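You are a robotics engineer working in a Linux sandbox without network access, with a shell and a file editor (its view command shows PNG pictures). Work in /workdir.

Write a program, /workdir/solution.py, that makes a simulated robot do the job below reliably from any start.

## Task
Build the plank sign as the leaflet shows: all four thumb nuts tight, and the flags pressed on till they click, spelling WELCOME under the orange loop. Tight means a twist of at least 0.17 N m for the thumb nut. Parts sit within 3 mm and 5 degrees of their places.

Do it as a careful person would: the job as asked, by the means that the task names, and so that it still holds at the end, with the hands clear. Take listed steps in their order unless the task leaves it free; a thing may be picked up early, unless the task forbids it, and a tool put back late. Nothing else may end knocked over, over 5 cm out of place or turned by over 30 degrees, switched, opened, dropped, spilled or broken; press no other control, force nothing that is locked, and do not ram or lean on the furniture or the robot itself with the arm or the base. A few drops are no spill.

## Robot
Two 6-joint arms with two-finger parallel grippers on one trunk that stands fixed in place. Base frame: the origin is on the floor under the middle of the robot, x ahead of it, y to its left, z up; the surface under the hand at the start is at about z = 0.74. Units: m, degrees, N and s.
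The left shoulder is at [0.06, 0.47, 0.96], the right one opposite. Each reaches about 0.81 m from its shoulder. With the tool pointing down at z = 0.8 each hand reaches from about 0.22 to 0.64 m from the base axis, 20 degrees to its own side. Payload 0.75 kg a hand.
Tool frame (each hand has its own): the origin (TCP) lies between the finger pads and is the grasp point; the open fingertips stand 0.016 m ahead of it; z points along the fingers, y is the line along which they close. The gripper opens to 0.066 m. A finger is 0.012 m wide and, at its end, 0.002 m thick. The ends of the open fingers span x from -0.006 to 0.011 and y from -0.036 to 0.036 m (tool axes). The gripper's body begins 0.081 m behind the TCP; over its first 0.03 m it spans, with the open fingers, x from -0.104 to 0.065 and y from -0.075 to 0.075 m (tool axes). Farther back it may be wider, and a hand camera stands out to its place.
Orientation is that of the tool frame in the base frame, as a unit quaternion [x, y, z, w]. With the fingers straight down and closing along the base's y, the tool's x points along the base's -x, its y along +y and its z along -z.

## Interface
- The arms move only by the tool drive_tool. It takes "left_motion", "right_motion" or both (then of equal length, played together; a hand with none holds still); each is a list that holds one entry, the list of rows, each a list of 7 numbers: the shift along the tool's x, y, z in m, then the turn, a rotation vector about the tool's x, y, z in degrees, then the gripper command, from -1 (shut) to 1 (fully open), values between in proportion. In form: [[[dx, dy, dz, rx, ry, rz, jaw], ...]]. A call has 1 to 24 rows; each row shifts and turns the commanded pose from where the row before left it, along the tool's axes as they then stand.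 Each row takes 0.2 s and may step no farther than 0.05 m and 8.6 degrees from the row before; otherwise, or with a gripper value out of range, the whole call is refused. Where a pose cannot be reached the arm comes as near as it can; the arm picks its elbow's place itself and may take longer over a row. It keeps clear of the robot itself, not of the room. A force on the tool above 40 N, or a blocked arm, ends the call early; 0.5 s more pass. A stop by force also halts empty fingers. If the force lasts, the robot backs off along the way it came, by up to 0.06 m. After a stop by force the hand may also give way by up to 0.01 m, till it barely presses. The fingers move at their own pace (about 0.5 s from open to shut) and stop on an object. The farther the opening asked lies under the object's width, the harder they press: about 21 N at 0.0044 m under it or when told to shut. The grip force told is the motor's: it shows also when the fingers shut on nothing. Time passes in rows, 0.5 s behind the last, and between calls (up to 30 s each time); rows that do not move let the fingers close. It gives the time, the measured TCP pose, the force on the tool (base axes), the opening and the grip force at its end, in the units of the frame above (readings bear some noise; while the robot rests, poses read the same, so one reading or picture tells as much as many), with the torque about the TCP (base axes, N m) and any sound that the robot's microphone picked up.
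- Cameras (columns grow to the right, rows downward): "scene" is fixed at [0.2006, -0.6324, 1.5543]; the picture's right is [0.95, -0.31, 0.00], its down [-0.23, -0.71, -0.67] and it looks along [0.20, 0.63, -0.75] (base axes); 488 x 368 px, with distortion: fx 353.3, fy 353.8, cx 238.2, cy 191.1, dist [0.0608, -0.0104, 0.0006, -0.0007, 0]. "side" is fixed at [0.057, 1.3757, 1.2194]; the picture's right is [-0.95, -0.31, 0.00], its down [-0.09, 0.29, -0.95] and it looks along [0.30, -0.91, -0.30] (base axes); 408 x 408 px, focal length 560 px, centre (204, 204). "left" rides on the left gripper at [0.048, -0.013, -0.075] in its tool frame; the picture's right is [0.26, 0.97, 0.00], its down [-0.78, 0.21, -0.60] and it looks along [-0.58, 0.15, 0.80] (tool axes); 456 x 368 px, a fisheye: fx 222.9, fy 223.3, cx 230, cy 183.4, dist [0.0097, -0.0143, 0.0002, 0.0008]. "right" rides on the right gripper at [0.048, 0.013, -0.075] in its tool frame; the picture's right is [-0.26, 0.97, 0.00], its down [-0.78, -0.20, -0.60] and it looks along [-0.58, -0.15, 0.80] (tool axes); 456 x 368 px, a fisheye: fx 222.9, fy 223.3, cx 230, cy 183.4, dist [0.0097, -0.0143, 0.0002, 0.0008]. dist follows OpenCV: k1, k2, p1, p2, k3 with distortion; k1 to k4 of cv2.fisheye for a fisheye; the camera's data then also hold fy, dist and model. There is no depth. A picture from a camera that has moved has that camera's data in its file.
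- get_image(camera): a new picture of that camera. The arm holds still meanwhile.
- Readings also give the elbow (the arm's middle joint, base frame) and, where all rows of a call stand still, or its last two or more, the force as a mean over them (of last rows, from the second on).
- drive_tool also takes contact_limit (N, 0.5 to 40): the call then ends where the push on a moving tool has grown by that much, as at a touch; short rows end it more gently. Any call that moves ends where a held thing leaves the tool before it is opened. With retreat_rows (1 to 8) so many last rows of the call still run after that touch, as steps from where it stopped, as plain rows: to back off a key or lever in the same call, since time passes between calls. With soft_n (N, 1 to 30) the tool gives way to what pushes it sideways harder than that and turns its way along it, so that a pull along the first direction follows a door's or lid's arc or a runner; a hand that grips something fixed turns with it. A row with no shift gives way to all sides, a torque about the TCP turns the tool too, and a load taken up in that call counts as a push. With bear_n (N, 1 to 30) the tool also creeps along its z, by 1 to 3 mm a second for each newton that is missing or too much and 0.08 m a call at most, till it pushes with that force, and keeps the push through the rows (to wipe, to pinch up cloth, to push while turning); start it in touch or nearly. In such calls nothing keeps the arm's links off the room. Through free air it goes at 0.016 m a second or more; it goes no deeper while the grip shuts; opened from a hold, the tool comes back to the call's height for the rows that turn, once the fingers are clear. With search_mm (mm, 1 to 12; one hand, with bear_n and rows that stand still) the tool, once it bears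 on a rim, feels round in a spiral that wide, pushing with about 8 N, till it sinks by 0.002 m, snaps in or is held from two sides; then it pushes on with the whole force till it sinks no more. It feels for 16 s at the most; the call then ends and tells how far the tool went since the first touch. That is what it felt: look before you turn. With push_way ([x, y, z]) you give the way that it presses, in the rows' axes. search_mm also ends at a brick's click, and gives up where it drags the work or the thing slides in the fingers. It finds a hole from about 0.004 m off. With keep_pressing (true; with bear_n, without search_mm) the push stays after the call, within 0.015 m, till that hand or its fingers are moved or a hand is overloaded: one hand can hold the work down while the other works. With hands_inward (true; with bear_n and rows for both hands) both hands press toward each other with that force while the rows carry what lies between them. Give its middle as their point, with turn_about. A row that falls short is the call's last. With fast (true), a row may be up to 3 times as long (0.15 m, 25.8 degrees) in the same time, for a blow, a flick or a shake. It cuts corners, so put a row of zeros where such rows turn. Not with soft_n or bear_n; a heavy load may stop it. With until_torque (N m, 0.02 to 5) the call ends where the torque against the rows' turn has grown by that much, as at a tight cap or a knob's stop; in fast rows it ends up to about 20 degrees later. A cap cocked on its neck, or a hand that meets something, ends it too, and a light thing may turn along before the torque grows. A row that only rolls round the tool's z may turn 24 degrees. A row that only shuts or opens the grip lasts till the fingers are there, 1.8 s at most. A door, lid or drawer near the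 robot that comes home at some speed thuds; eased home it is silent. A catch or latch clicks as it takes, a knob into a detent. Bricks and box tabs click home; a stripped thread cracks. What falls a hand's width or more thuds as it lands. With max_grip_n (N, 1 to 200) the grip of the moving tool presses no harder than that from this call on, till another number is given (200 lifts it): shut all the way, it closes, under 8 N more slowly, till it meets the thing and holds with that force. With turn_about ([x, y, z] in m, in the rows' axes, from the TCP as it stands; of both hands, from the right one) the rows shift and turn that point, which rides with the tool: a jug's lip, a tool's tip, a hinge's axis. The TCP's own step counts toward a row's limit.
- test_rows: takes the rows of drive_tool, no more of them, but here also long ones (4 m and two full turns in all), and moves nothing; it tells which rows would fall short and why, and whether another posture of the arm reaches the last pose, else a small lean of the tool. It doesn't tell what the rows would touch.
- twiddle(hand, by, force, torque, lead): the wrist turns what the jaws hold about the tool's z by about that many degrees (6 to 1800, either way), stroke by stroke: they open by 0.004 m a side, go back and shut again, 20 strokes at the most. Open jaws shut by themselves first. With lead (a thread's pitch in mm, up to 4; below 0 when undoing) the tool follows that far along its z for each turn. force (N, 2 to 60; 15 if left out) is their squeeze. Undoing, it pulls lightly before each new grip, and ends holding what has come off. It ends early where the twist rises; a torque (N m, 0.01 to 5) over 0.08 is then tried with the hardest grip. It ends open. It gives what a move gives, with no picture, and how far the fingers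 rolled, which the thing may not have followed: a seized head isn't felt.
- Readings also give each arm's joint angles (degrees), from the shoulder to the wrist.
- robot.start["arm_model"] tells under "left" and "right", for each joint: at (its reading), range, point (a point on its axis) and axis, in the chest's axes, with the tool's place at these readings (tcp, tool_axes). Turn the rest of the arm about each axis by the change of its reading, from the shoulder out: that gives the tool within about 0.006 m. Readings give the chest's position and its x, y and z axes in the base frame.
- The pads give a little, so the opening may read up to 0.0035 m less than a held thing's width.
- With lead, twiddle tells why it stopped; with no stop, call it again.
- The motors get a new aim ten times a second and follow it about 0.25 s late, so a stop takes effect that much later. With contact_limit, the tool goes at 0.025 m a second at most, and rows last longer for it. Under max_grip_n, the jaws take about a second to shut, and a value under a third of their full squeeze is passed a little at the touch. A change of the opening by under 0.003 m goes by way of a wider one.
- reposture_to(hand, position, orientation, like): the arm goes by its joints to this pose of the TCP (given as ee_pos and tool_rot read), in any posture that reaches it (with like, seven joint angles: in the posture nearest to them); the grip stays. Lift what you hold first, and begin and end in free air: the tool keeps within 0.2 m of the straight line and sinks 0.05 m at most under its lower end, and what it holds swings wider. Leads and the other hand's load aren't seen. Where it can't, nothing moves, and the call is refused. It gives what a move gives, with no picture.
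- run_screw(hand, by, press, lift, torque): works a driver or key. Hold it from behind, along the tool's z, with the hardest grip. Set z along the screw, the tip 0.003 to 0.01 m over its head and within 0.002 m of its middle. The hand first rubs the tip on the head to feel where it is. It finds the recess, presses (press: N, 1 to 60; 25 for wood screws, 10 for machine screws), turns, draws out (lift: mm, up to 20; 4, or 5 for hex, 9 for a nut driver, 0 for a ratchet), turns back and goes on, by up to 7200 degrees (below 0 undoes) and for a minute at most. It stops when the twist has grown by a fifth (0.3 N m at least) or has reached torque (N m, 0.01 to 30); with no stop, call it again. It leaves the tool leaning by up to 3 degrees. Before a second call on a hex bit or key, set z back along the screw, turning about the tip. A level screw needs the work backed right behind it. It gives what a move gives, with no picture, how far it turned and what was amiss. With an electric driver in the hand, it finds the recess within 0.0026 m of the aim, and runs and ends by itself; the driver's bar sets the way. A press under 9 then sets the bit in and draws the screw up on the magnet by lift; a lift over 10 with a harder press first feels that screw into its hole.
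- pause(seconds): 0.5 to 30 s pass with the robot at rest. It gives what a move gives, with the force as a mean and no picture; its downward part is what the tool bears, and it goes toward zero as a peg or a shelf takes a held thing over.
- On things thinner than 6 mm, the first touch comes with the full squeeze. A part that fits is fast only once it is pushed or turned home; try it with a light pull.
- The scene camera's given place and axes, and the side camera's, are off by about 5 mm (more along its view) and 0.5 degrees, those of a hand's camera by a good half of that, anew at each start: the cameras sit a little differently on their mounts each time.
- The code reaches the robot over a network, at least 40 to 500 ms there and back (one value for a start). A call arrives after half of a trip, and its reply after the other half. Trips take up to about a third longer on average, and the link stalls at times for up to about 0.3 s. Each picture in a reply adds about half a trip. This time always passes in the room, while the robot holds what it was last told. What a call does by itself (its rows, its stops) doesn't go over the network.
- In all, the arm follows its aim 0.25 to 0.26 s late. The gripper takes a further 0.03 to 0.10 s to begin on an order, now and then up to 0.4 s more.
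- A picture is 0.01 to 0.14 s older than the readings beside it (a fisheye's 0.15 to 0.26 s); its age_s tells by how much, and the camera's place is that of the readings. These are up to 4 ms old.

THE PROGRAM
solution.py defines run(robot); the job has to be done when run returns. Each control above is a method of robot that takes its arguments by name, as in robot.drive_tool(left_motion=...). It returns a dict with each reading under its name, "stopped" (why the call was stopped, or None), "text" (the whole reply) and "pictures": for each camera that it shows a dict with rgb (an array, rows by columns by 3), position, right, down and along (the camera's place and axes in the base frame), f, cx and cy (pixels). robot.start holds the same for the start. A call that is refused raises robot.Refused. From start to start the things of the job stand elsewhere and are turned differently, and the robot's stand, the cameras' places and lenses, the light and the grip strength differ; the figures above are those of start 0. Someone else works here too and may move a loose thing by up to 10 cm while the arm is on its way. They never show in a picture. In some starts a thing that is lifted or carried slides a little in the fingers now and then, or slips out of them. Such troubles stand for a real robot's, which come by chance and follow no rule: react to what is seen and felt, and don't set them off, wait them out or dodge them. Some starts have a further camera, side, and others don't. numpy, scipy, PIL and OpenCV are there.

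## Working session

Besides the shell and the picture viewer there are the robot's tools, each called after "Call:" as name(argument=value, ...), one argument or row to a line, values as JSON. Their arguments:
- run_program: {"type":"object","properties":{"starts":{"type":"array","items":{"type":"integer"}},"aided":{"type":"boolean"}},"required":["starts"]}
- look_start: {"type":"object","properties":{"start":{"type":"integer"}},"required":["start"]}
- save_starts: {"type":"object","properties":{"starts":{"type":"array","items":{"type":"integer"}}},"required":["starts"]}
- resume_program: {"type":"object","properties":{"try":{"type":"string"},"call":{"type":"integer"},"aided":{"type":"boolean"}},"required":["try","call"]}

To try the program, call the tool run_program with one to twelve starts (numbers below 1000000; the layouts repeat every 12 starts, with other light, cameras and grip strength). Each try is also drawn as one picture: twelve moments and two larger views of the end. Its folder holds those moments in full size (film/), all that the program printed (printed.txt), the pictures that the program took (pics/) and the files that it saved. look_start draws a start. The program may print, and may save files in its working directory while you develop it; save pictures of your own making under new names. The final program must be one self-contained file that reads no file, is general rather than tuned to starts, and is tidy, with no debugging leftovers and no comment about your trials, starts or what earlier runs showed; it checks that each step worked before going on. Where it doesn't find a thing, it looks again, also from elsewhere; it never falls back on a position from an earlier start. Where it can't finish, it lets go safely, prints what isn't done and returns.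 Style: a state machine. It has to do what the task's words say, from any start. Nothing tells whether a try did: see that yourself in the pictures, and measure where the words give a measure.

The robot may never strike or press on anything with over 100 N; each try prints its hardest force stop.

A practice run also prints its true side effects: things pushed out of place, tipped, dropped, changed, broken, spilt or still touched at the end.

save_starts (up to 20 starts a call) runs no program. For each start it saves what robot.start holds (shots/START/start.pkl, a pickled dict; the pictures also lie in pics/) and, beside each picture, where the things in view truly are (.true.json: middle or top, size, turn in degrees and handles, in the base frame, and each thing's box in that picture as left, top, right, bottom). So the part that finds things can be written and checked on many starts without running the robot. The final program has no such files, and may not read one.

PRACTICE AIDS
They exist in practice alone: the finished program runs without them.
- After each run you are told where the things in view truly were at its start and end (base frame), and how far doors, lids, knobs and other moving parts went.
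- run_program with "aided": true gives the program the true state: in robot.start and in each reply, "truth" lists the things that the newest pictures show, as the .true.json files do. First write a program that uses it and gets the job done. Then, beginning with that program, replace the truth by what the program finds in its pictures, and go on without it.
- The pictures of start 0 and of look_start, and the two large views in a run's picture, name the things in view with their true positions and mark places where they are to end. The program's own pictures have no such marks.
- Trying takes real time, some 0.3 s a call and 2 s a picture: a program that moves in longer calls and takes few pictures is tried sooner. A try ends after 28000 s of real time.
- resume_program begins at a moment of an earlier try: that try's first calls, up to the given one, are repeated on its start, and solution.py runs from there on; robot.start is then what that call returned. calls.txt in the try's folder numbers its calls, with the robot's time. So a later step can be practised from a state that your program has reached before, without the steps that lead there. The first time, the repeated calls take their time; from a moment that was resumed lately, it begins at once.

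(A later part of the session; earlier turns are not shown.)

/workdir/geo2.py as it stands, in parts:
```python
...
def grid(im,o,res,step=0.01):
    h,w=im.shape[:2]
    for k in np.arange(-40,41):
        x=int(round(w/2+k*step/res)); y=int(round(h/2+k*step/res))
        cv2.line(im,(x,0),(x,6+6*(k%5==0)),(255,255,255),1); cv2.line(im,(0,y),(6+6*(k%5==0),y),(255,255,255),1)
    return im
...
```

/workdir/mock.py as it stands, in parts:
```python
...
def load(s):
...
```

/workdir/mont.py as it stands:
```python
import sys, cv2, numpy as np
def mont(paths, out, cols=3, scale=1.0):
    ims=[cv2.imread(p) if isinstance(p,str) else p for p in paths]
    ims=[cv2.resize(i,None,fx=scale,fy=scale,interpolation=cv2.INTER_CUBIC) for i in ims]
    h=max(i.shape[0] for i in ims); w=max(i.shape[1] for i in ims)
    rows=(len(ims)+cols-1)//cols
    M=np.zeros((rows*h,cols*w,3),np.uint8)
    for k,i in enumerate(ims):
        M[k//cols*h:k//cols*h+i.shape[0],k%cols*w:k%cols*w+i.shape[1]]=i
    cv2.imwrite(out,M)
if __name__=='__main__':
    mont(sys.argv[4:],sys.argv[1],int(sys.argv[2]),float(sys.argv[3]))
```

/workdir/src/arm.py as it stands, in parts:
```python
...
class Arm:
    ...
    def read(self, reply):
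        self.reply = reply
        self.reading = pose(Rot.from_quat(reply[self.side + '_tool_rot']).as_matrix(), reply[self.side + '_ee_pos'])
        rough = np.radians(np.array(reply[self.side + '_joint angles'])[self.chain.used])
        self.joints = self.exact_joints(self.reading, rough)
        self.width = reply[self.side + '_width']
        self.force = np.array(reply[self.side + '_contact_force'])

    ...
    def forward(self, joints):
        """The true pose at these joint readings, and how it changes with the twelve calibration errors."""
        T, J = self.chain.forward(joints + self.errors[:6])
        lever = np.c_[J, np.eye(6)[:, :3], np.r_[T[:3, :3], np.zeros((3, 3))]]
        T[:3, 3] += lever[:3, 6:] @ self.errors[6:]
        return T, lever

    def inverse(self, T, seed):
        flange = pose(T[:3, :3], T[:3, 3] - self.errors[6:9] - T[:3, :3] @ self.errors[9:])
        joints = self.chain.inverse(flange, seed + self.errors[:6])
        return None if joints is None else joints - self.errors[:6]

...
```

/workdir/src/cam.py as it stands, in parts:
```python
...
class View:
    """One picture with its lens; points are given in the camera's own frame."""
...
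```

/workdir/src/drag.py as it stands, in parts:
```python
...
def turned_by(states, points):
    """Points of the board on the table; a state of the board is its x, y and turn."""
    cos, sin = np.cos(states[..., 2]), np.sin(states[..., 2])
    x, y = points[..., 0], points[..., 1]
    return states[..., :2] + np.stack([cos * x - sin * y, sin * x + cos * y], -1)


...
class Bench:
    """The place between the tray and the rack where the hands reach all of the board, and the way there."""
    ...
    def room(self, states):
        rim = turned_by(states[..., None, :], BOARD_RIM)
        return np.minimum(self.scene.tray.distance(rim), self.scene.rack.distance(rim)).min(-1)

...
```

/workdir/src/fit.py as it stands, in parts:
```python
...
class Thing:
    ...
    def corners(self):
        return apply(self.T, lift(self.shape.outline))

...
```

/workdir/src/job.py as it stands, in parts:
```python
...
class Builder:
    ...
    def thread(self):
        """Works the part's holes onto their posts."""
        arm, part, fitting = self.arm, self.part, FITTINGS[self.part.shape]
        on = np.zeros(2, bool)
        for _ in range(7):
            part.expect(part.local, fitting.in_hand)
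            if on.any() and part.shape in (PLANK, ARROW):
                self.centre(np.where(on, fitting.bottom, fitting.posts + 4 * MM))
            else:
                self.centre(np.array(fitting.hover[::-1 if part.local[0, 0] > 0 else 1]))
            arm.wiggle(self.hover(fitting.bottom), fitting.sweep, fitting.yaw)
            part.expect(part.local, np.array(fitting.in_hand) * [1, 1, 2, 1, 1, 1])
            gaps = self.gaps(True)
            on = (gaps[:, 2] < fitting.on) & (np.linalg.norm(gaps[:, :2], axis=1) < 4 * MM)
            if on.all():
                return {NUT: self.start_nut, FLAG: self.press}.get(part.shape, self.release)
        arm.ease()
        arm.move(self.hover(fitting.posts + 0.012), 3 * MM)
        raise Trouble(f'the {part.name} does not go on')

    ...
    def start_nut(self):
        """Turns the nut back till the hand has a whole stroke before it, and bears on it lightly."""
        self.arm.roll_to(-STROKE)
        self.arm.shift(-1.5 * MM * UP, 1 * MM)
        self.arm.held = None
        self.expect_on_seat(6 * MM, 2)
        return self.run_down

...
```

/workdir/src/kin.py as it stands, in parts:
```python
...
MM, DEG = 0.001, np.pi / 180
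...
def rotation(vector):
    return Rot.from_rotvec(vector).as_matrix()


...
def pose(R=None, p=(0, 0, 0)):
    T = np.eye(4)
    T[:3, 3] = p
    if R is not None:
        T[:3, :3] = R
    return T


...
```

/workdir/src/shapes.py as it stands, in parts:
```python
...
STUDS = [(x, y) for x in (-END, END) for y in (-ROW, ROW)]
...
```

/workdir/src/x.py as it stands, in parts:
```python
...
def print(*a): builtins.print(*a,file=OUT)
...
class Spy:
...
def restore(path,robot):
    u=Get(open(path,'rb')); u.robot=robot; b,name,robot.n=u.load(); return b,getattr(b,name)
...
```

View /workdir/v/a.png

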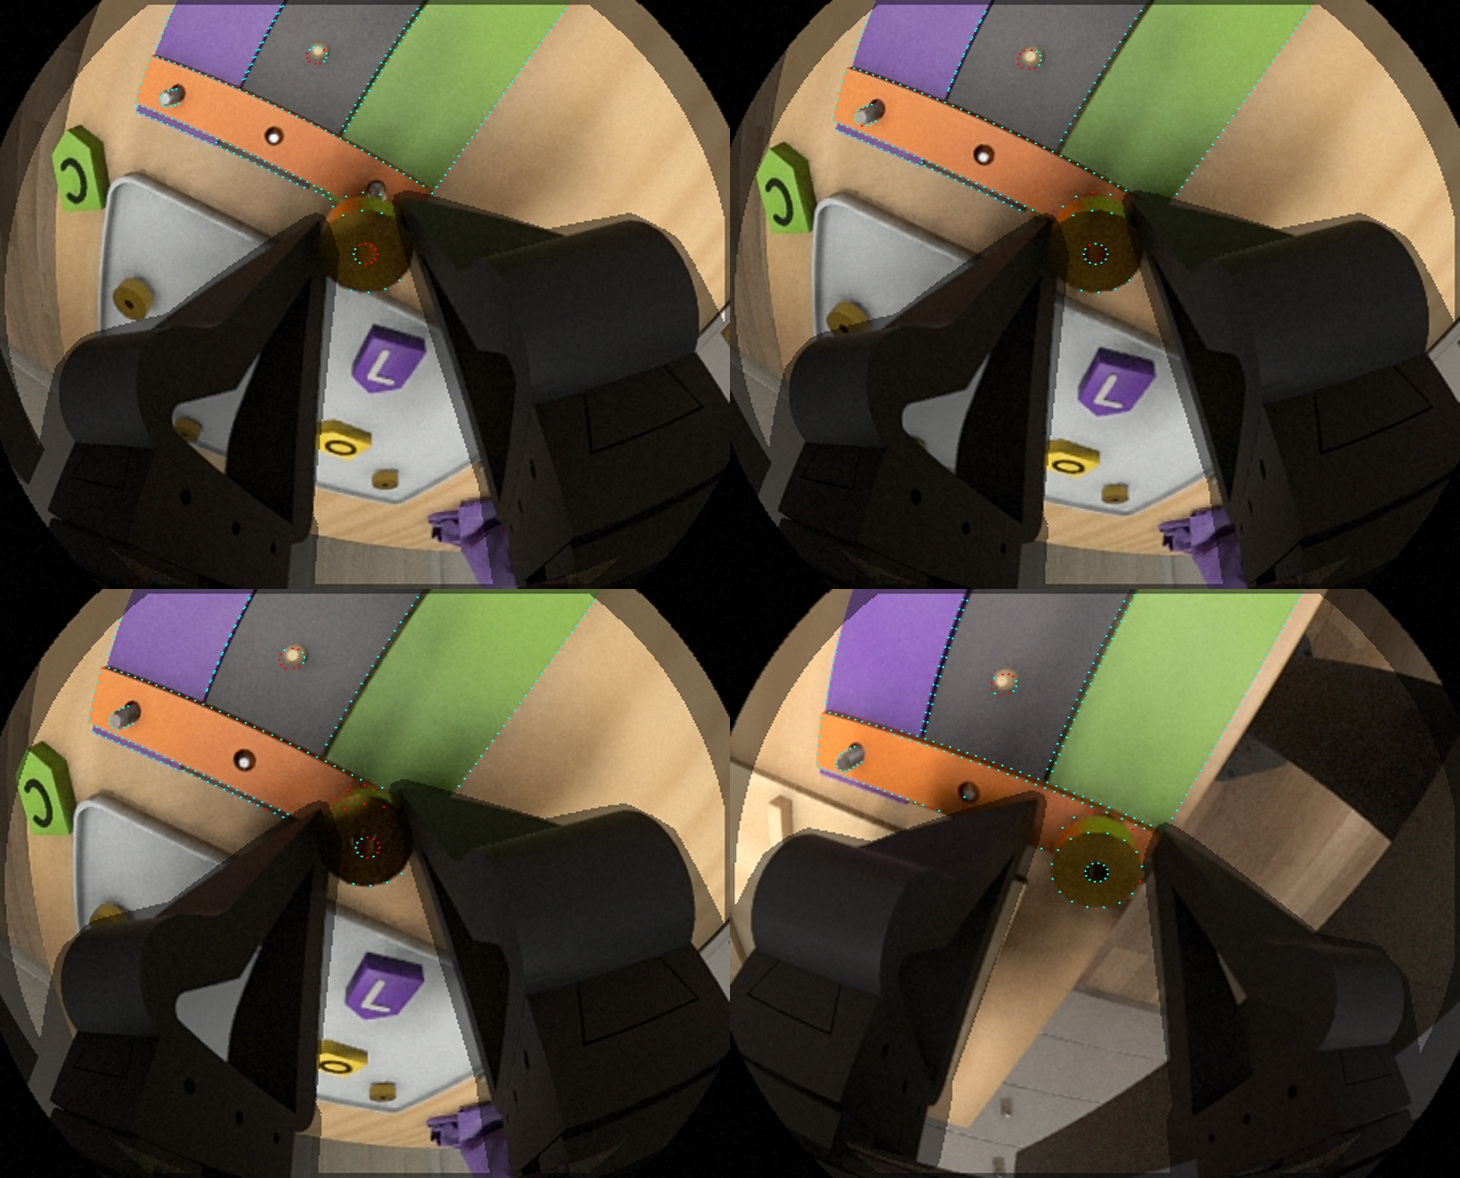

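```bash
cd /workdir; cat > w17.py <<'EOF'
exec(open('dev.py').read()); exec(open('src/x.py').read()); from builtins import print
np.set_printoptions(precision=2,suppress=True,linewidth=200)
class Tape:
    Refused=KeyError; start={}
    def __init__(s,log): s.log=list(log)
out=[]
for d in sys.argv[1:]:
  d=f'runs/{d}/'; b,_=restore(d+'c0000_survey.pkl',Spy(Tape([])))
  logs=[(p[-8-len(p.split('_')[-1])+3:],l) for p in sorted(glob.glob(d+'l*.pkl')) for l in pickle.load(open(p,'rb'))]
  for a in b.arms:
    cmd=None
    for name,l in logs:
        k=l['args']
        if k.get('hand')==a.side:
            cmd=pose(Rot.from_quat(k['orientation']).as_matrix(),k['position']); a.read(l['reply']); q=a.chain.inverse(cmd,a.joints)
            out.append(dict(run=d,side=a.side,state=name,qs=np.array([q]),j=a.joints,anchor=True,F=a.force,w=a.width,p=a.reading[:3,3],T=a.reading,el=l['reply'][a.side+'_elbow'],sh=a.shoulder))
        if a.side+'_motion' not in k or cmd is None: continue
        qs=[]
        for r in k[a.side+'_motion'][0]:
            cmd=cmd@pose(rotation(np.radians(r[3:6])),r[:3]); q=a.chain.inverse(cmd,q); qs.append(q)
        a.read(l['reply'])
        if l['reply']['stopped']: cmd=None; continue
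        out.append(dict(run=d,side=a.side,state=name,qs=np.array(qs),j=a.joints,anchor=False,F=a.force,w=a.width,p=a.reading[:3,3],T=a.reading,el=l['reply'][a.side+'_elbow'],sh=a.shoulder,tq=l['reply'][a.side+'_wrist_torque']))
pickle.dump(out,open('v/lag.pkl','wb')); print(len(out))
EOF
OMP_NUM_THREADS=1 python3 w17.py 024_start1 024_start3 024_start5 024_start6
cat > w18.py <<'EOF'
import pickle,numpy as np,matplotlib; matplotlib.use('Agg'); import matplotlib.pyplot as plt
D=pickle.load(open('v/lag.pkl','rb'))
fig,ax=plt.subplots(4,4,figsize=(18,14))
for c,run in enumerate(sorted({d['run'] for d in D})):
  for r,jn in enumerate((1,2,4,0)):
    for side,mk in (('left','o'),('right','x')):
        E=[d for d in D if d['run']==run and d['side']==side]
        X=[];Y=[];C=[]
        for p,d in zip(E,E[1:]):
            if d['anchor'] or any(s in d['state'] for s in('drag','run_down','tighten','start_nut')): continue
            dj=np.degrees(d['j'][jn]-p['j'][jn])
            qs=np.degrees(np.r_[p['qs'][-1:,jn],d['qs'][:,jn]])
            # last direction: from the last turning point more than 1.6 deg away
            far=np.nonzero(np.abs(qs-qs[-1])>(2.2 if jn==1 else 1.2))[0]
            if not len(far): continue
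            seg=qs[far[-1]:]; s=np.sign(qs[-1]-qs[far[-1]])
            if (s*(seg-qs[-1])).max()>0.01: continue
            X.append(np.linalg.norm((d['p']-d['sh'])[:2])); Y.append(np.degrees(d['qs'][-1,jn]-d['j'][jn])); C.append('r' if s>0 else 'b')
        ax[r,c].scatter(X,Y,c=C,marker=mk,s=18)
    ax[r,c].set_title(f'{run} j{jn+1}'); ax[r,c].grid()
plt.tight_layout(); plt.savefig('v/a.png',dpi=80)
EOF
python3 w18.py
```

```text
1361Traceback (most recent call last):
  File "/workdir/w18.py", line 1, in <module>
    import pickle,numpy as np,matplotlib; matplotlib.use('Agg'); import matplotlib.pyplot as plt
    ^^^^^^^^^^^^^^^^^^^^^^^^^^^^^^^^^^^^
ModuleNotFoundError: No module named 'matplotlib'
```

View /workdir/v/a.png

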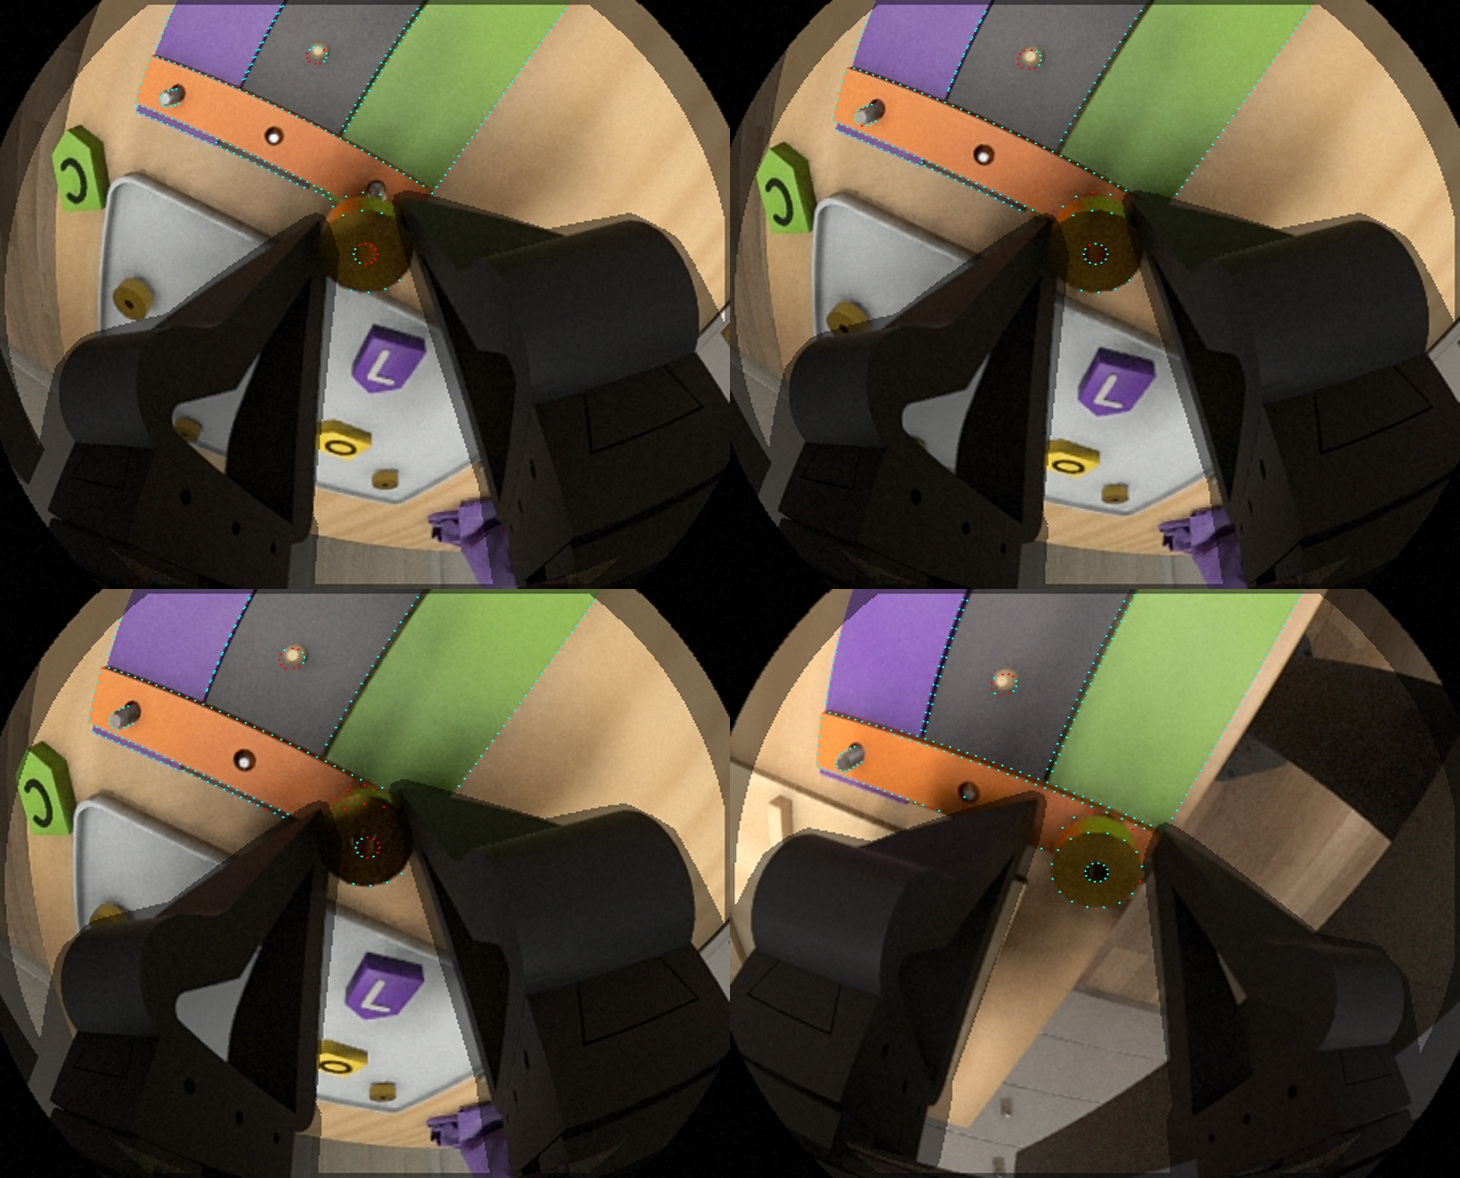

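```bash
cd /workdir; cat > w18.py <<'EOF'
import pickle,numpy as np
np.set_printoptions(precision=2,suppress=True,linewidth=200)
D=pickle.load(open('v/lag.pkl','rb'))
for jn in (1,2,4,0,3):
  print('joint',jn+1)
  for run in sorted({d['run'] for d in D}):
    s_=''
    for side in ('left','right'):
        E=[d for d in D if d['run']==run and d['side']==side]
        R=[]
        for p,d in zip(E,E[1:]):
            if d['anchor'] or any(s in d['state'] for s in('drag','run_down','tighten','start_nut')): continue
            qs=np.degrees(np.r_[p['qs'][-1:,jn],d['qs'][:,jn]])
            far=np.nonzero(np.abs(qs-qs[-1])>(2.2 if jn==1 else 1.2))[0]
            if not len(far) or len(qs)<4 or abs(qs[-1]-qs[-3])>1e-4: continue
            seg=qs[far[-1]:]; s=np.sign(qs[-1]-qs[far[-1]])
            if (s*(seg-qs[-1])).max()>0.01: continue
            R.append((np.linalg.norm((d['p']-d['sh'])[:2]),s,np.degrees(d['qs'][-1,jn]-d['j'][jn])))
        R=np.array(R)
        s_+=f' {side[0]}:'
        for s in (1,-1):
            Q=R[R[:,1]==s]
            if len(Q)<4: s_+=' -'; continue
            A=np.c_[np.ones(len(Q)),(Q[:,0]-.45)*10]; c=np.linalg.lstsq(A,Q[:,2],rcond=None)[0]
            s_+=f' {s:+d}: {c[0]:.2f}{c[1]:+.2f}/dm sd{np.std(Q[:,2]-A@c):.2f} n{len(Q)}'
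    print('  ',run[-7:-1],s_)
EOF
python3 w18.py
```

```text
joint 2
   start1  l: +1: -0.20-0.14/dm sd0.21 n26 -1: -1.88-0.48/dm sd0.30 n14 r: +1: -0.26-0.12/dm sd0.23 n24 -1: -1.73-0.44/dm sd0.26 n11
   start3  l: +1: -0.21-0.11/dm sd0.15 n36 -1: -1.84-0.46/dm sd0.11 n13 r: +1: -0.27-0.04/dm sd0.11 n23 -1: -1.77-0.40/dm sd0.18 n13
   start5  l: +1: -0.40-0.06/dm sd0.14 n28 -1: -2.04-0.49/dm sd0.17 n11 r: +1: -0.16-0.11/dm sd0.16 n17 -1: -1.76-0.45/dm sd0.22 n13
   start6  l: +1: -0.36+0.13/dm sd0.30 n27 -1: -2.05-0.29/dm sd0.27 n13 r: +1: -0.26-0.06/dm sd0.21 n20 -1: -1.60-0.38/dm sd0.16 n9
joint 3
   start1  l: +1: 0.16-0.05/dm sd0.30 n15 -1: -0.89-0.14/dm sd0.48 n11 r: +1: -0.21+0.08/dm sd0.42 n12 -1: -0.84-0.10/dm sd0.33 n12
   start3  l: +1: -0.06+0.01/dm sd0.24 n16 -1: -1.01-0.08/dm sd0.17 n15 r: +1: -0.03-0.02/dm sd0.14 n17 -1: -0.95+0.08/dm sd0.18 n10
   start5  l: +1: 0.11-0.02/dm sd0.39 n15 -1: -0.83-0.07/dm sd0.26 n13 r: +1: -0.05+0.11/dm sd0.32 n13 -1: -0.84-0.21/dm sd0.34 n13
   start6  l: +1: -0.16-0.13/dm sd0.21 n15 -1: -0.92-0.79/dm sd0.33 n22 r: +1: -0.16+0.01/dm sd0.24 n11 -1: -0.81+0.10/dm sd0.31 n9
joint 5
   start1  l: +1: 0.15+0.04/dm sd0.41 n16 -1: -0.40+0.11/dm sd0.29 n34 r: +1: 0.43+0.08/dm sd0.32 n10 -1: -0.12+0.13/dm sd0.36 n24
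   start3  l: +1: 0.37+0.14/dm sd0.24 n18 -1: -0.16-0.12/dm sd0.25 n42 r: +1: 0.18+0.03/dm sd0.23 n11 -1: -0.04-0.03/dm sd0.21 n22
   start5  l: +1: 0.29+0.07/dm sd0.29 n20 -1: -0.12+0.00/dm sd0.34 n35 r: +1: 0.40+0.07/dm sd0.33 n13 -1: -0.14-0.15/dm sd0.36 n15
   start6  l: +1: 0.48+0.26/dm sd0.49 n29 -1: 0.10-0.17/dm sd0.34 n35 r: +1: 0.01-0.05/dm sd0.29 n9 -1: -0.23+0.22/dm sd0.34 n17
joint 1
   start1  l: +1: 0.04+0.01/dm sd0.24 n8 -1: -0.11+0.11/dm sd0.23 n14 r: +1: 0.03-0.09/dm sd0.17 n13 -1: 0.06+0.34/dm sd0.29 n12
   start3  l: +1: 0.05-0.03/dm sd0.09 n11 -1: -0.03+0.14/dm sd0.14 n14 r: +1: 0.05-0.05/dm sd0.12 n13 -1: -0.14-0.04/dm sd0.26 n15
   start5  l: +1: 0.02-0.09/dm sd0.05 n9 -1: -0.04+0.18/dm sd0.17 n16 r: +1: -0.02+0.02/dm sd0.10 n12 -1: -0.17-0.03/dm sd0.17 n12
   start6  l: +1: 0.08-0.27/dm sd0.35 n15 -1: -0.04+0.06/dm sd0.32 n17 r: +1: -0.02-0.10/dm sd0.13 n11 -1: -0.09+0.13/dm sd0.17 n10
joint 4
   start1  l: +1: 0.21-0.04/dm sd0.10 n11 -1: -0.27-0.08/dm sd0.17 n13 r: +1: 0.09-0.05/dm sd0.17 n11 -1: -0.18+0.03/dm sd0.19 n8
   start3  l: +1: 0.13-0.07/dm sd0.17 n14 -1: -0.24-0.14/dm sd0.13 n14 r: +1: 0.08+0.00/dm sd0.17 n8 -1: -0.26+0.03/dm sd0.20 n5
   start5  l: +1: 0.10-0.06/dm sd0.12 n15 -1: -0.26-0.16/dm sd0.16 n13 r: +1: 0.27+0.09/dm sd0.11 n9 -1: -0.13-0.19/dm sd0.12 n5
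   start6  l: +1: 0.20-0.09/dm sd0.20 n26 -1: -0.25-0.12/dm sd0.21 n14 r: +1: 0.34+0.07/dm sd0.31 n7 -1: -0.03+0.06/dm sd0.08 n5
```

```bash
cd /workdir; cat > w19.py <<'EOF'
import pickle,numpy as np,sys
np.set_printoptions(precision=2,suppress=True,linewidth=200)
D=pickle.load(open('v/lag.pkl','rb'))
E=[d for d in D if sys.argv[1] in d['run'] and d['side']==sys.argv[2]]
last=None
for i,d in enumerate(E):
    if d['state']!=last or d['anchor']:
        if i+1<len(E): e=E[i+1]; print(i,d['state'][:14],'A' if d['anchor'] else '',np.degrees(e['qs'][-1]-e['j']),'p',e['p'],'j',np.degrees(e['j']).round())
    last=d['state']
EOF
python3 w19.py start6 left | cut -c1-150
```

```text
0 0000_survey.pk A [-0.29  0.13 -1.72  0.26  0.8  -0.03] p [0.33 0.05 0.91] j [54. 42. 56.  8. 95. 34.]
12 0094_drag.pkl  [-0.14 -0.22 -0.58  0.26  0.24 -0.58] p [0.52 0.25 0.8 ] j [27. 42. 78. -3. 60. -1.]
28 0115_drag.pkl  [-0.04 -0.15 -0.92  0.11 -0.17 -0.48] p [0.45 0.4  0.81] j [ 11.  22. 110.  -3.  47.   4.]
29 0135_fetch.pkl  [-0.08 -0.03 -0.69  0.14 -0.42 -0.29] p [0.45 0.41 0.78] j [ 10.  27. 111.  -3.  42.   4.]
35 0144_present.p  [-0.24 -0.16 -0.87  0.11  0.36 -0.19] p [0.41 0.09 0.81] j [ 49.  41.  76.  -4.  63. 139.]
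37 0149_thread.pk  [-0.07 -1.32 -1.33  0.04  0.24 -0.03] p [0.41 0.09 0.8 ] j [ 48.  43.  74.  -4.  63. 139.]
64 0188_release.p  [ 0.11 -2.12 -1.13 -0.18  0.45  0.22] p [0.41 0.09 0.8 ] j [ 48.  43.  76.  -3.  61. 138.]
65 0189_verify.pk  [ 0.19 -2.12 -0.33  0.08 -0.13  0.32] p [0.4  0.1  0.81] j [ 48.  40.  77.  -3.  61. 138.]
67 0193_fetch.pkl  [-0.05 -0.15 -0.61 -0.02  0.44 -0.13] p [0.45 0.47 0.78] j [  0.  27. 111.  -3.  41.  -7.]
75 0204_relay.pkl  [ 0.11  0.09  0.04 -0.17 -0.35  0.09] p [0.4  0.19 0.78] j [40. 33. 99. -3. 47. 40.]
78 0207_fetch.pkl  [ 0.03 -1.72 -0.42 -0.01  0.26 -0.51] p [0.4  0.19 0.82] j [  41.   27.   99.   -3.   52. -139.]
87 0218_present.p  [-0.01 -0.12 -1.54  0.08  0.44  0.28] p [0.36 0.09 0.82] j [ 52.  34.  86.  -2.  58. 142.]
90 0224_thread.pk  [-0.18 -1.92 -0.86 -0.07  0.22 -0.02] p [0.36 0.09 0.79] j [ 52.  39.  85.  -2.  57. 142.]
126 0278_release.p  [ 0.06 -1.99 -1.32 -0.35  0.94  0.6 ] p [0.36 0.09 0.8 ] j [ 51.  36.  89.  -0.  53. 139.]
127 0279_verify.pk  [ 0.07 -0.3  -1.21 -0.44  0.65  0.41] p [0.36 0.09 0.81] j [ 53.  35.  87.  -3.  56. 142.]
129 0283_fetch.pkl  [-0.06 -0.43 -0.48  0.22  0.39  0.01] p [0.44 0.34 0.78] j [ 20.  29. 108.  -3.  43.  13.]
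138 0295_present.p  [-0.2  -0.32 -1.07  0.05  0.42 -0.09] p [0.32 0.09 0.8 ] j [ 57.  34.  93.  -3.  54. 147.]
139 0299_thread.pk  [-0.02 -1.96 -1.3  -0.27  0.75  0.4 ] p [0.32 0.09 0.8 ] j [ 57.  34.  93.  -3.  54. 147.]
155 0321_release.p  [ 0.04 -2.24 -0.74 -0.04  0.49  0.04] p [0.32 0.09 0.8 ] j [ 57.  34.  93.  -3.  53. 147.]
156 0322_verify.pk  [-0.06 -2.33  0.09 -0.12 -0.13 -0.07] p [0.32 0.09 0.81] j [ 57.  31.  94.  -2.  54. 146.]
158 0326_fetch.pkl  [ 0.04 -0.73 -0.11  0.22  0.38 -0.08] p [0.54 0.53 0.78] j [ -6.  40.  85.  -3.  53. -13.]
178 0349_present.p  [ 0.18 -0.9  -0.71 -0.07  0.3   0.22] p [0.36 0.22 0.79] j [ 42.  25. 112.  -3.  43.  43.]
179 0351_thread.pk  [-0.89 -2.04  0.25 -0.29  0.29 -0.22] p [0.35 0.23 0.79] j [ 40.  23. 115.  -3.  41.  40.]
```

```bash
cd /workdir; cat > w20.py <<'EOF'
exec(open('dev.py').read()); exec(open('src/x.py').read()); from builtins import print
np.set_printoptions(precision=2,suppress=True,linewidth=200)
class Tape:
    Refused=KeyError; start={}
    def __init__(s,log): s.log=list(log)
d='runs/024_start6/'; b,_=restore(d+'c0326_fetch.pkl',Spy(Tape([]))); a=b.arms[0]
cmd=a.chain.forward(a.command)[0]; q=a.command
for p in ('l0326_fetch.pkl','l0349_present.pkl','l0351_thread.pkl'):
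  for l in pickle.load(open(d+p,'rb'))[:30 if 'thread' not in p else 6]:
    k=l['args']
    if l['kind']=='get_image':
        v=View(l['reply']['pictures']['left'],a); print('   pic',(q-v.joints)/DEG); continue
    if 'left_motion' not in k: continue
    for r in k['left_motion'][0]: cmd=cmd@pose(rotation(np.radians(r[3:6])),r[:3]); q=a.chain.inverse(cmd,q)
    a.read(l['reply']); rough=np.array(l['reply']['left_joint angles'])[a.chain.used]
    print(len(k['left_motion'][0]),'cmd',q/DEG,'lag',(q-a.joints)/DEG,'lag rough',q/DEG-rough)
EOF
OMP_NUM_THREADS=1 python3 w20.py
```

```text
21 cmd [ -6.05  36.18  83.74  -2.87  58.08 -13.04] lag [ 0.07 -0.73 -1.06  0.24  0.76 -0.16] lag rough [ 0.15 -0.72 -1.16  0.23  0.88 -0.04]
   pic [ 0.09 -0.64 -1.2   0.19  0.91 -0.06]
6 cmd [ -6.12  39.66  85.3   -2.87  53.51 -13.16] lag [ 0.04 -0.73 -0.11  0.22  0.38 -0.08] lag rough [ 0.08 -0.74 -0.1   0.23  0.41 -0.16]
2 cmd [ -5.87  38.08  84.55  -2.67  53.73 -13.14] lag [ 0.09 -2.3  -0.3   0.41  0.02 -0.22] lag rough [ 0.13 -2.22 -0.35  0.33  0.03 -0.14]
2 cmd [ -5.89  37.86  84.57  -2.55  53.92 -13.17] lag [ 0.04 -2.46 -0.3   0.2   0.36  0.03] lag rough [ 0.01 -2.44 -0.33  0.25  0.42 -0.07]
2 cmd [ -6.11  37.85  85.17  -2.58  54.22 -13.15] lag [-0.11 -2.49  0.16  0.27  0.38  0.07] lag rough [-0.11 -2.45  0.07  0.12  0.42  0.15]
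2 cmd [ -6.16  37.8   84.56  -2.53  54.24 -13.13] lag [-0.1  -2.49 -0.51  0.2   0.27 -0.12] lag rough [-0.06 -2.5  -0.54  0.17  0.34 -0.23]
2 cmd [ -6.15  37.81  84.31  -2.66  54.23 -13.22] lag [-0.07 -2.41 -0.25 -0.05  0.15  0.22] lag rough [-0.05 -2.39 -0.29  0.04  0.13  0.08]
2 cmd [ -6.19  37.95  84.94  -2.71  54.34 -13.11] lag [-0.13 -2.32 -0.02  0.11  0.49  0.18] lag rough [-0.09 -2.25 -0.06  0.09  0.44  0.19]
2 cmd [ -6.19  37.81  84.92  -2.69  54.39 -13.03] lag [-0.15 -2.42 -0.05  0.31  0.3  -0.09] lag rough [-0.09 -2.39 -0.08  0.21  0.39 -0.03]
2 cmd [ -6.05  37.81  84.28  -2.55  54.17 -13.04] lag [ 0.03 -2.38 -0.41  0.07  0.16  0.17] lag rough [ 0.05 -2.29 -0.42 -0.05  0.17  0.26]
   pic [ 0.05 -2.31 -0.51 -0.06  0.2   0.3 ]
4 cmd [ -6.    40.36  85.45  -2.86  52.59 -12.95] lag [ 0.1  -0.98  0.27  0.    0.03  0.19] lag rough [ 0.1  -0.94  0.15  0.04  0.09  0.15]
2 cmd [ -5.95  39.17  84.74  -2.84  52.81 -12.93] lag [ 0.09 -2.04 -0.35 -0.    0.14 -0.06] lag rough [ 0.15 -2.03 -0.26 -0.04  0.11 -0.03]
2 cmd [ -5.93  38.89  84.69  -2.91  52.84 -13.04] lag [ 0.15 -2.35 -0.33 -0.12  0.37  0.12] lag rough [ 0.17 -2.31 -0.31 -0.11  0.34  0.06]
2 cmd [ -5.92  38.9   85.28  -2.91  53.02 -13.03] lag [ 0.14 -2.36 -0.04 -0.02  0.41  0.17] lag rough [ 0.18 -2.3  -0.12  0.09  0.52  0.07]
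2 cmd [ -5.91  38.81  84.59  -2.79  52.8  -12.94] lag [ 0.13 -2.36 -0.41  0.02  0.12  0.29] lag rough [ 0.09 -2.39 -0.41  0.01  0.1   0.26]
2 cmd [ -5.93  38.91  84.61  -2.78  52.97 -12.87] lag [ 0.09 -2.23 -0.42 -0.02  0.51  0.37] lag rough [ 0.07 -2.19 -0.39  0.02  0.37  0.33]
2 cmd [ -6.1   38.88  85.21  -2.8   53.13 -12.81] lag [ 0.06 -2.25  0.2  -0.15  0.52  0.41] lag rough [ 0.1  -2.22  0.21 -0.1   0.43  0.39]
2 cmd [ -5.93  38.89  85.33  -2.93  53.18 -12.82] lag [ 0.21 -2.25  0.36 -0.03 -0.02  0.25] lag rough [ 0.27 -2.21  0.33 -0.03 -0.02  0.28]
2 cmd [ -5.83  38.97  84.73  -2.9   52.87 -12.82] lag [ 0.19 -2.15 -0.25  0.07  0.01  0.19] lag rough [ 0.17 -2.13 -0.27 -0.    0.07  0.18]
1 cmd [ -5.83  38.97  84.73  -2.9   52.87 -12.82] lag [ 0.16 -2.1  -0.32  0.13  0.5  -0.  ] lag rough [ 0.17 -2.13 -0.27  0.1   0.37  0.08]
21 cmd [ 39.26  19.76 114.79  -2.55  44.21  39.25] lag [ 0.22 -0.85 -0.2  -0.03  0.69  0.4 ] lag rough [ 0.26 -0.84 -0.21 -0.05  0.61  0.45]
   pic [ 0.19 -0.83 -0.18 -0.03  0.63  0.39]
10 cmd [ 41.97  24.13 110.83  -3.19  43.1   42.75] lag [ 0.18 -0.9  -0.71 -0.07  0.3   0.22] lag rough [ 0.17 -0.87 -0.77 -0.09  0.2   0.25]
   pic [ 0.21 -0.91 -0.68 -0.13  0.25  0.31]
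6 cmd [ 39.19  20.69 115.32  -2.88  41.    39.81] lag [-0.89 -2.04  0.25 -0.29  0.29 -0.22] lag rough [-0.91 -2.01  0.22 -0.28  0.3  -0.19]
2 cmd [ 38.62  20.18 115.61  -3.19  41.32  39.5 ] lag [ 0.04 -2.15 -0.03 -0.62  0.65  0.53] lag rough [ 0.02 -2.12 -0.09 -0.59  0.72  0.4 ]
2 cmd [ 39.18  20.06 114.88  -2.89  41.22  39.57] lag [ 0.14 -2.16 -0.67  0.04  0.45  0.22] lag rough [ 0.18 -2.14 -0.62  0.01  0.42  0.27]
2 cmd [ 39.32  20.16 114.69  -2.77  41.37  39.74] lag [ 0.26 -2.01 -0.55 -0.02  0.46  0.5 ] lag rough [ 0.22 -2.04 -0.51 -0.07  0.37  0.54]
```

```bash
cd /workdir; cat mock.py | cut -c1-220; ls v/*.pkl | head -30
```

```text
exec(open('dev.py').read())
class Fake(Builder):
    def say(s,x): s.out.append(x)
    def drag(s):
        arm,stud,g,path,sw=s.pull; b=s.scene.board; s.pull=None; s.pulls+=1; s.paths.append(path)
        ok=all(arm.posture(raised(flat(x,y,.754,t/DEG),h)@g.T) is not None for x,y,t in path for h in (0,)) and arm.posture(raised(b.T,HOVER)@g.T) is not None
        x,y,t=path[-1]+rng.normal(size=3)*[.002,.002,.015]; b.lay(flat(x,y,.754,t/DEG))
        s.say(f'pull{arm.side[0]}{tilt(g):.0f}{"" if ok else "BAD"}(room {Bench(s.scene,s.arms).room(path).min()/MM:.0f} ->{x/MM:.0f},{y/MM:.0f},{t/DEG:.0f})'); return s.choose
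    def fetch(s):
        t=s.transfer; p=s.part; s.n+=1
        if s.n>60: s.say('LOOP'); return None
        g=t.grasp; flags=('' if g.opening-g.width>.0155 else 'n' if g.depth>.0041 else 's')
        s.say(f'{p.name[:2]}{"=" if t.mounts else ">"}{s.arm.side[0]}{tilt(g):.0f}{flags}:{t.cost:.0f}')
        if t.mounts: s.scene.mount(p,s.seat,FITTINGS[p.shape].on_seat); s.todo.pop(0)
        else: p.lay(t.place); s.spots.append(Thing(p.name,p.shape,t.place))
        return s.choose
    def inspect(s): return None
    def recover(s): s.say('FAIL'); return None
def tilt(g): return np.degrees(np.arccos(np.clip(-g.T[2,2],-1,1)))
rng=np.random.default_rng(1)
def picture(b,first):
    im=np.full((330,620,3),255,np.uint8); px=lambda p:(np.stack([330-p[...,1]*450,(0.85-p[...,0])*450],-1)).round().astype(np.int32)
    for t,c in [(t,(0,0,0)) for t in first+[b.scene.tray,b.scene.rack]]+[(Thing('',BOARD,flat(x,y,0,a/DEG)),(230,200,160)) for p in b.paths for x,y,a in p[3::3]]+[(b.scene.board,(200,0,0))]+[(t,(0,0,255)) for t in b.spot
        cv2.polylines(im,[px(apply(t.T,lift(t.shape.outline)))],True,c,1)
    return im
def load(s):
    rp=Replay(f'runs/021_start{s}/log.pkl'); rp.Refused=Trouble; b=Fake(rp); d=pickle.load(open(f'v/scene{s}.pkl','rb')); b.out=[]; b.paths=[]; b.spots=[]; b.n=0
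    for a,e in zip(b.arms,d['errors']): a.errors=e
    sc=b.scene
    for n,T in d['things']:
        if n=='board': sc.board=Thing(n,BOARD,T)
        elif n=='tray': sc.tray=Thing(n,TRAY,level(T,TRAY_RIM))
        else: sc.loose.append(Thing(n,SHAPES[n],T))
    sc.rack=sc.rack_under([p for p in sc.loose if p.shape in LONG and p.T[2,3]>RAILS]); sc.front=min(t.corners[:,0].min() for t in sc.loose+[sc.tray,sc.rack]); return b
if __name__=='__main__':
  for s in sys.argv[1:]:
    b=load(s); first=[Thing(t.name,t.shape,t.T) for t in b.scene.things]; t0=time.time(); st=b.choose
    while st: st=b.step(st)
    print(s,f'{time.time()-t0:.0f}s',b.n,' '.join(b.out),flush=True); cv2.imwrite(f'v/p{s}.png',picture(b,first))
v/T.pkl
v/cal0.pkl
v/cal1.pkl
v/cal10.pkl
v/cal11.pkl
v/cal2.pkl
v/cal2_0.pkl
v/cal2_1.pkl
v/cal2_10.pkl
v/cal2_11.pkl
v/cal2_2.pkl
v/cal2_3.pkl
v/cal2_4.pkl
v/cal2_5.pkl
v/cal2_6.pkl
v/cal2_7.pkl
v/cal2_8.pkl
v/cal2_9.pkl
v/cal3.pkl
v/cal4.pkl
v/cal5.pkl
v/cal6.pkl
v/cal7.pkl
v/cal8.pkl
v/cal9.pkl
v/lag.pkl
v/scene0.pkl
v/scene1.pkl
v/scene10.pkl
v/scene11.pkl
```

```bash
cd /workdir; cat > w21.py <<'EOF'
src=open('mock.py').read(); exec(src[:src.index("if __name__")])
for s in range(12):
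    b=load(s); B=Bench(b.scene,b.arms); g=B.goal; st=turned_by(g,np.array(STUDS))
    print(s,'goal',g[:2]/MM,'room %.0f'%(B.room(g)/MM),'L',np.linalg.norm(st-b.arms[0].shoulder[:2],axis=1),'R',np.linalg.norm(st-b.arms[1].shoulder[:2],axis=1),'tray y',b.scene.tray.corners[:,1].max().round(3),'rack y',b.scene.rack.corners[:,1].min().round(3),'front %.3f'%b.scene.front)
EOF
OMP_NUM_THREADS=1 python3 w21.py
```

```text
0 goal [330. 175.] room 28 L [0.54 0.49 0.35 0.27] R [0.59 0.55 0.85 0.82] tray y -0.048 rack y 0.359 front 0.264
1 goal [325.11   0.  ] room 26 L [0.69 0.65 0.45 0.4 ] R [0.45 0.39 0.69 0.65] tray y -0.211 rack y 0.184 front 0.280
2 goal [325. -10.] room 25 L [0.7  0.66 0.46 0.4 ] R [0.44 0.39 0.68 0.64] tray y -0.193 rack y 0.168 front 0.244
3 goal [360.  90.] room 28 L [0.63 0.58 0.42 0.35] R [0.54 0.49 0.78 0.75] tray y -0.096 rack y 0.278 front 0.240
4 goal [360.06  50.  ] room 34 L [0.66 0.62 0.44 0.38] R [0.51 0.46 0.75 0.71] tray y -0.14 rack y 0.249 front 0.295
5 goal [360.  50.] room 35 L [0.66 0.62 0.44 0.38] R [0.51 0.46 0.75 0.71] tray y -0.141 rack y 0.245 front 0.244
6 goal [360.  90.] room 26 L [0.63 0.58 0.42 0.35] R [0.54 0.49 0.78 0.75] tray y -0.094 rack y 0.291 front 0.250
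7 goal [360.  90.] room 29 L [0.63 0.58 0.42 0.35] R [0.54 0.49 0.78 0.75] tray y -0.097 rack y 0.3 front 0.247
8 goal [325.  15.] room 26 L [0.67 0.64 0.44 0.38] R [0.46 0.41 0.7  0.67] tray y -0.195 rack y 0.195 front 0.260
9 goal [360.  90.] room 28 L [0.63 0.58 0.42 0.35] R [0.54 0.49 0.78 0.75] tray y -0.096 rack y 0.277 front 0.244
10 goal [335.  30.] room 26 L [0.66 0.63 0.43 0.38] R [0.48 0.43 0.72 0.68] tray y -0.189 rack y 0.215 front 0.265
11 goal [345. -25.] room 11 L [0.72 0.68 0.48 0.43] R [0.44 0.39 0.67 0.64] tray y -0.194 rack y 0.141 front 0.237
```

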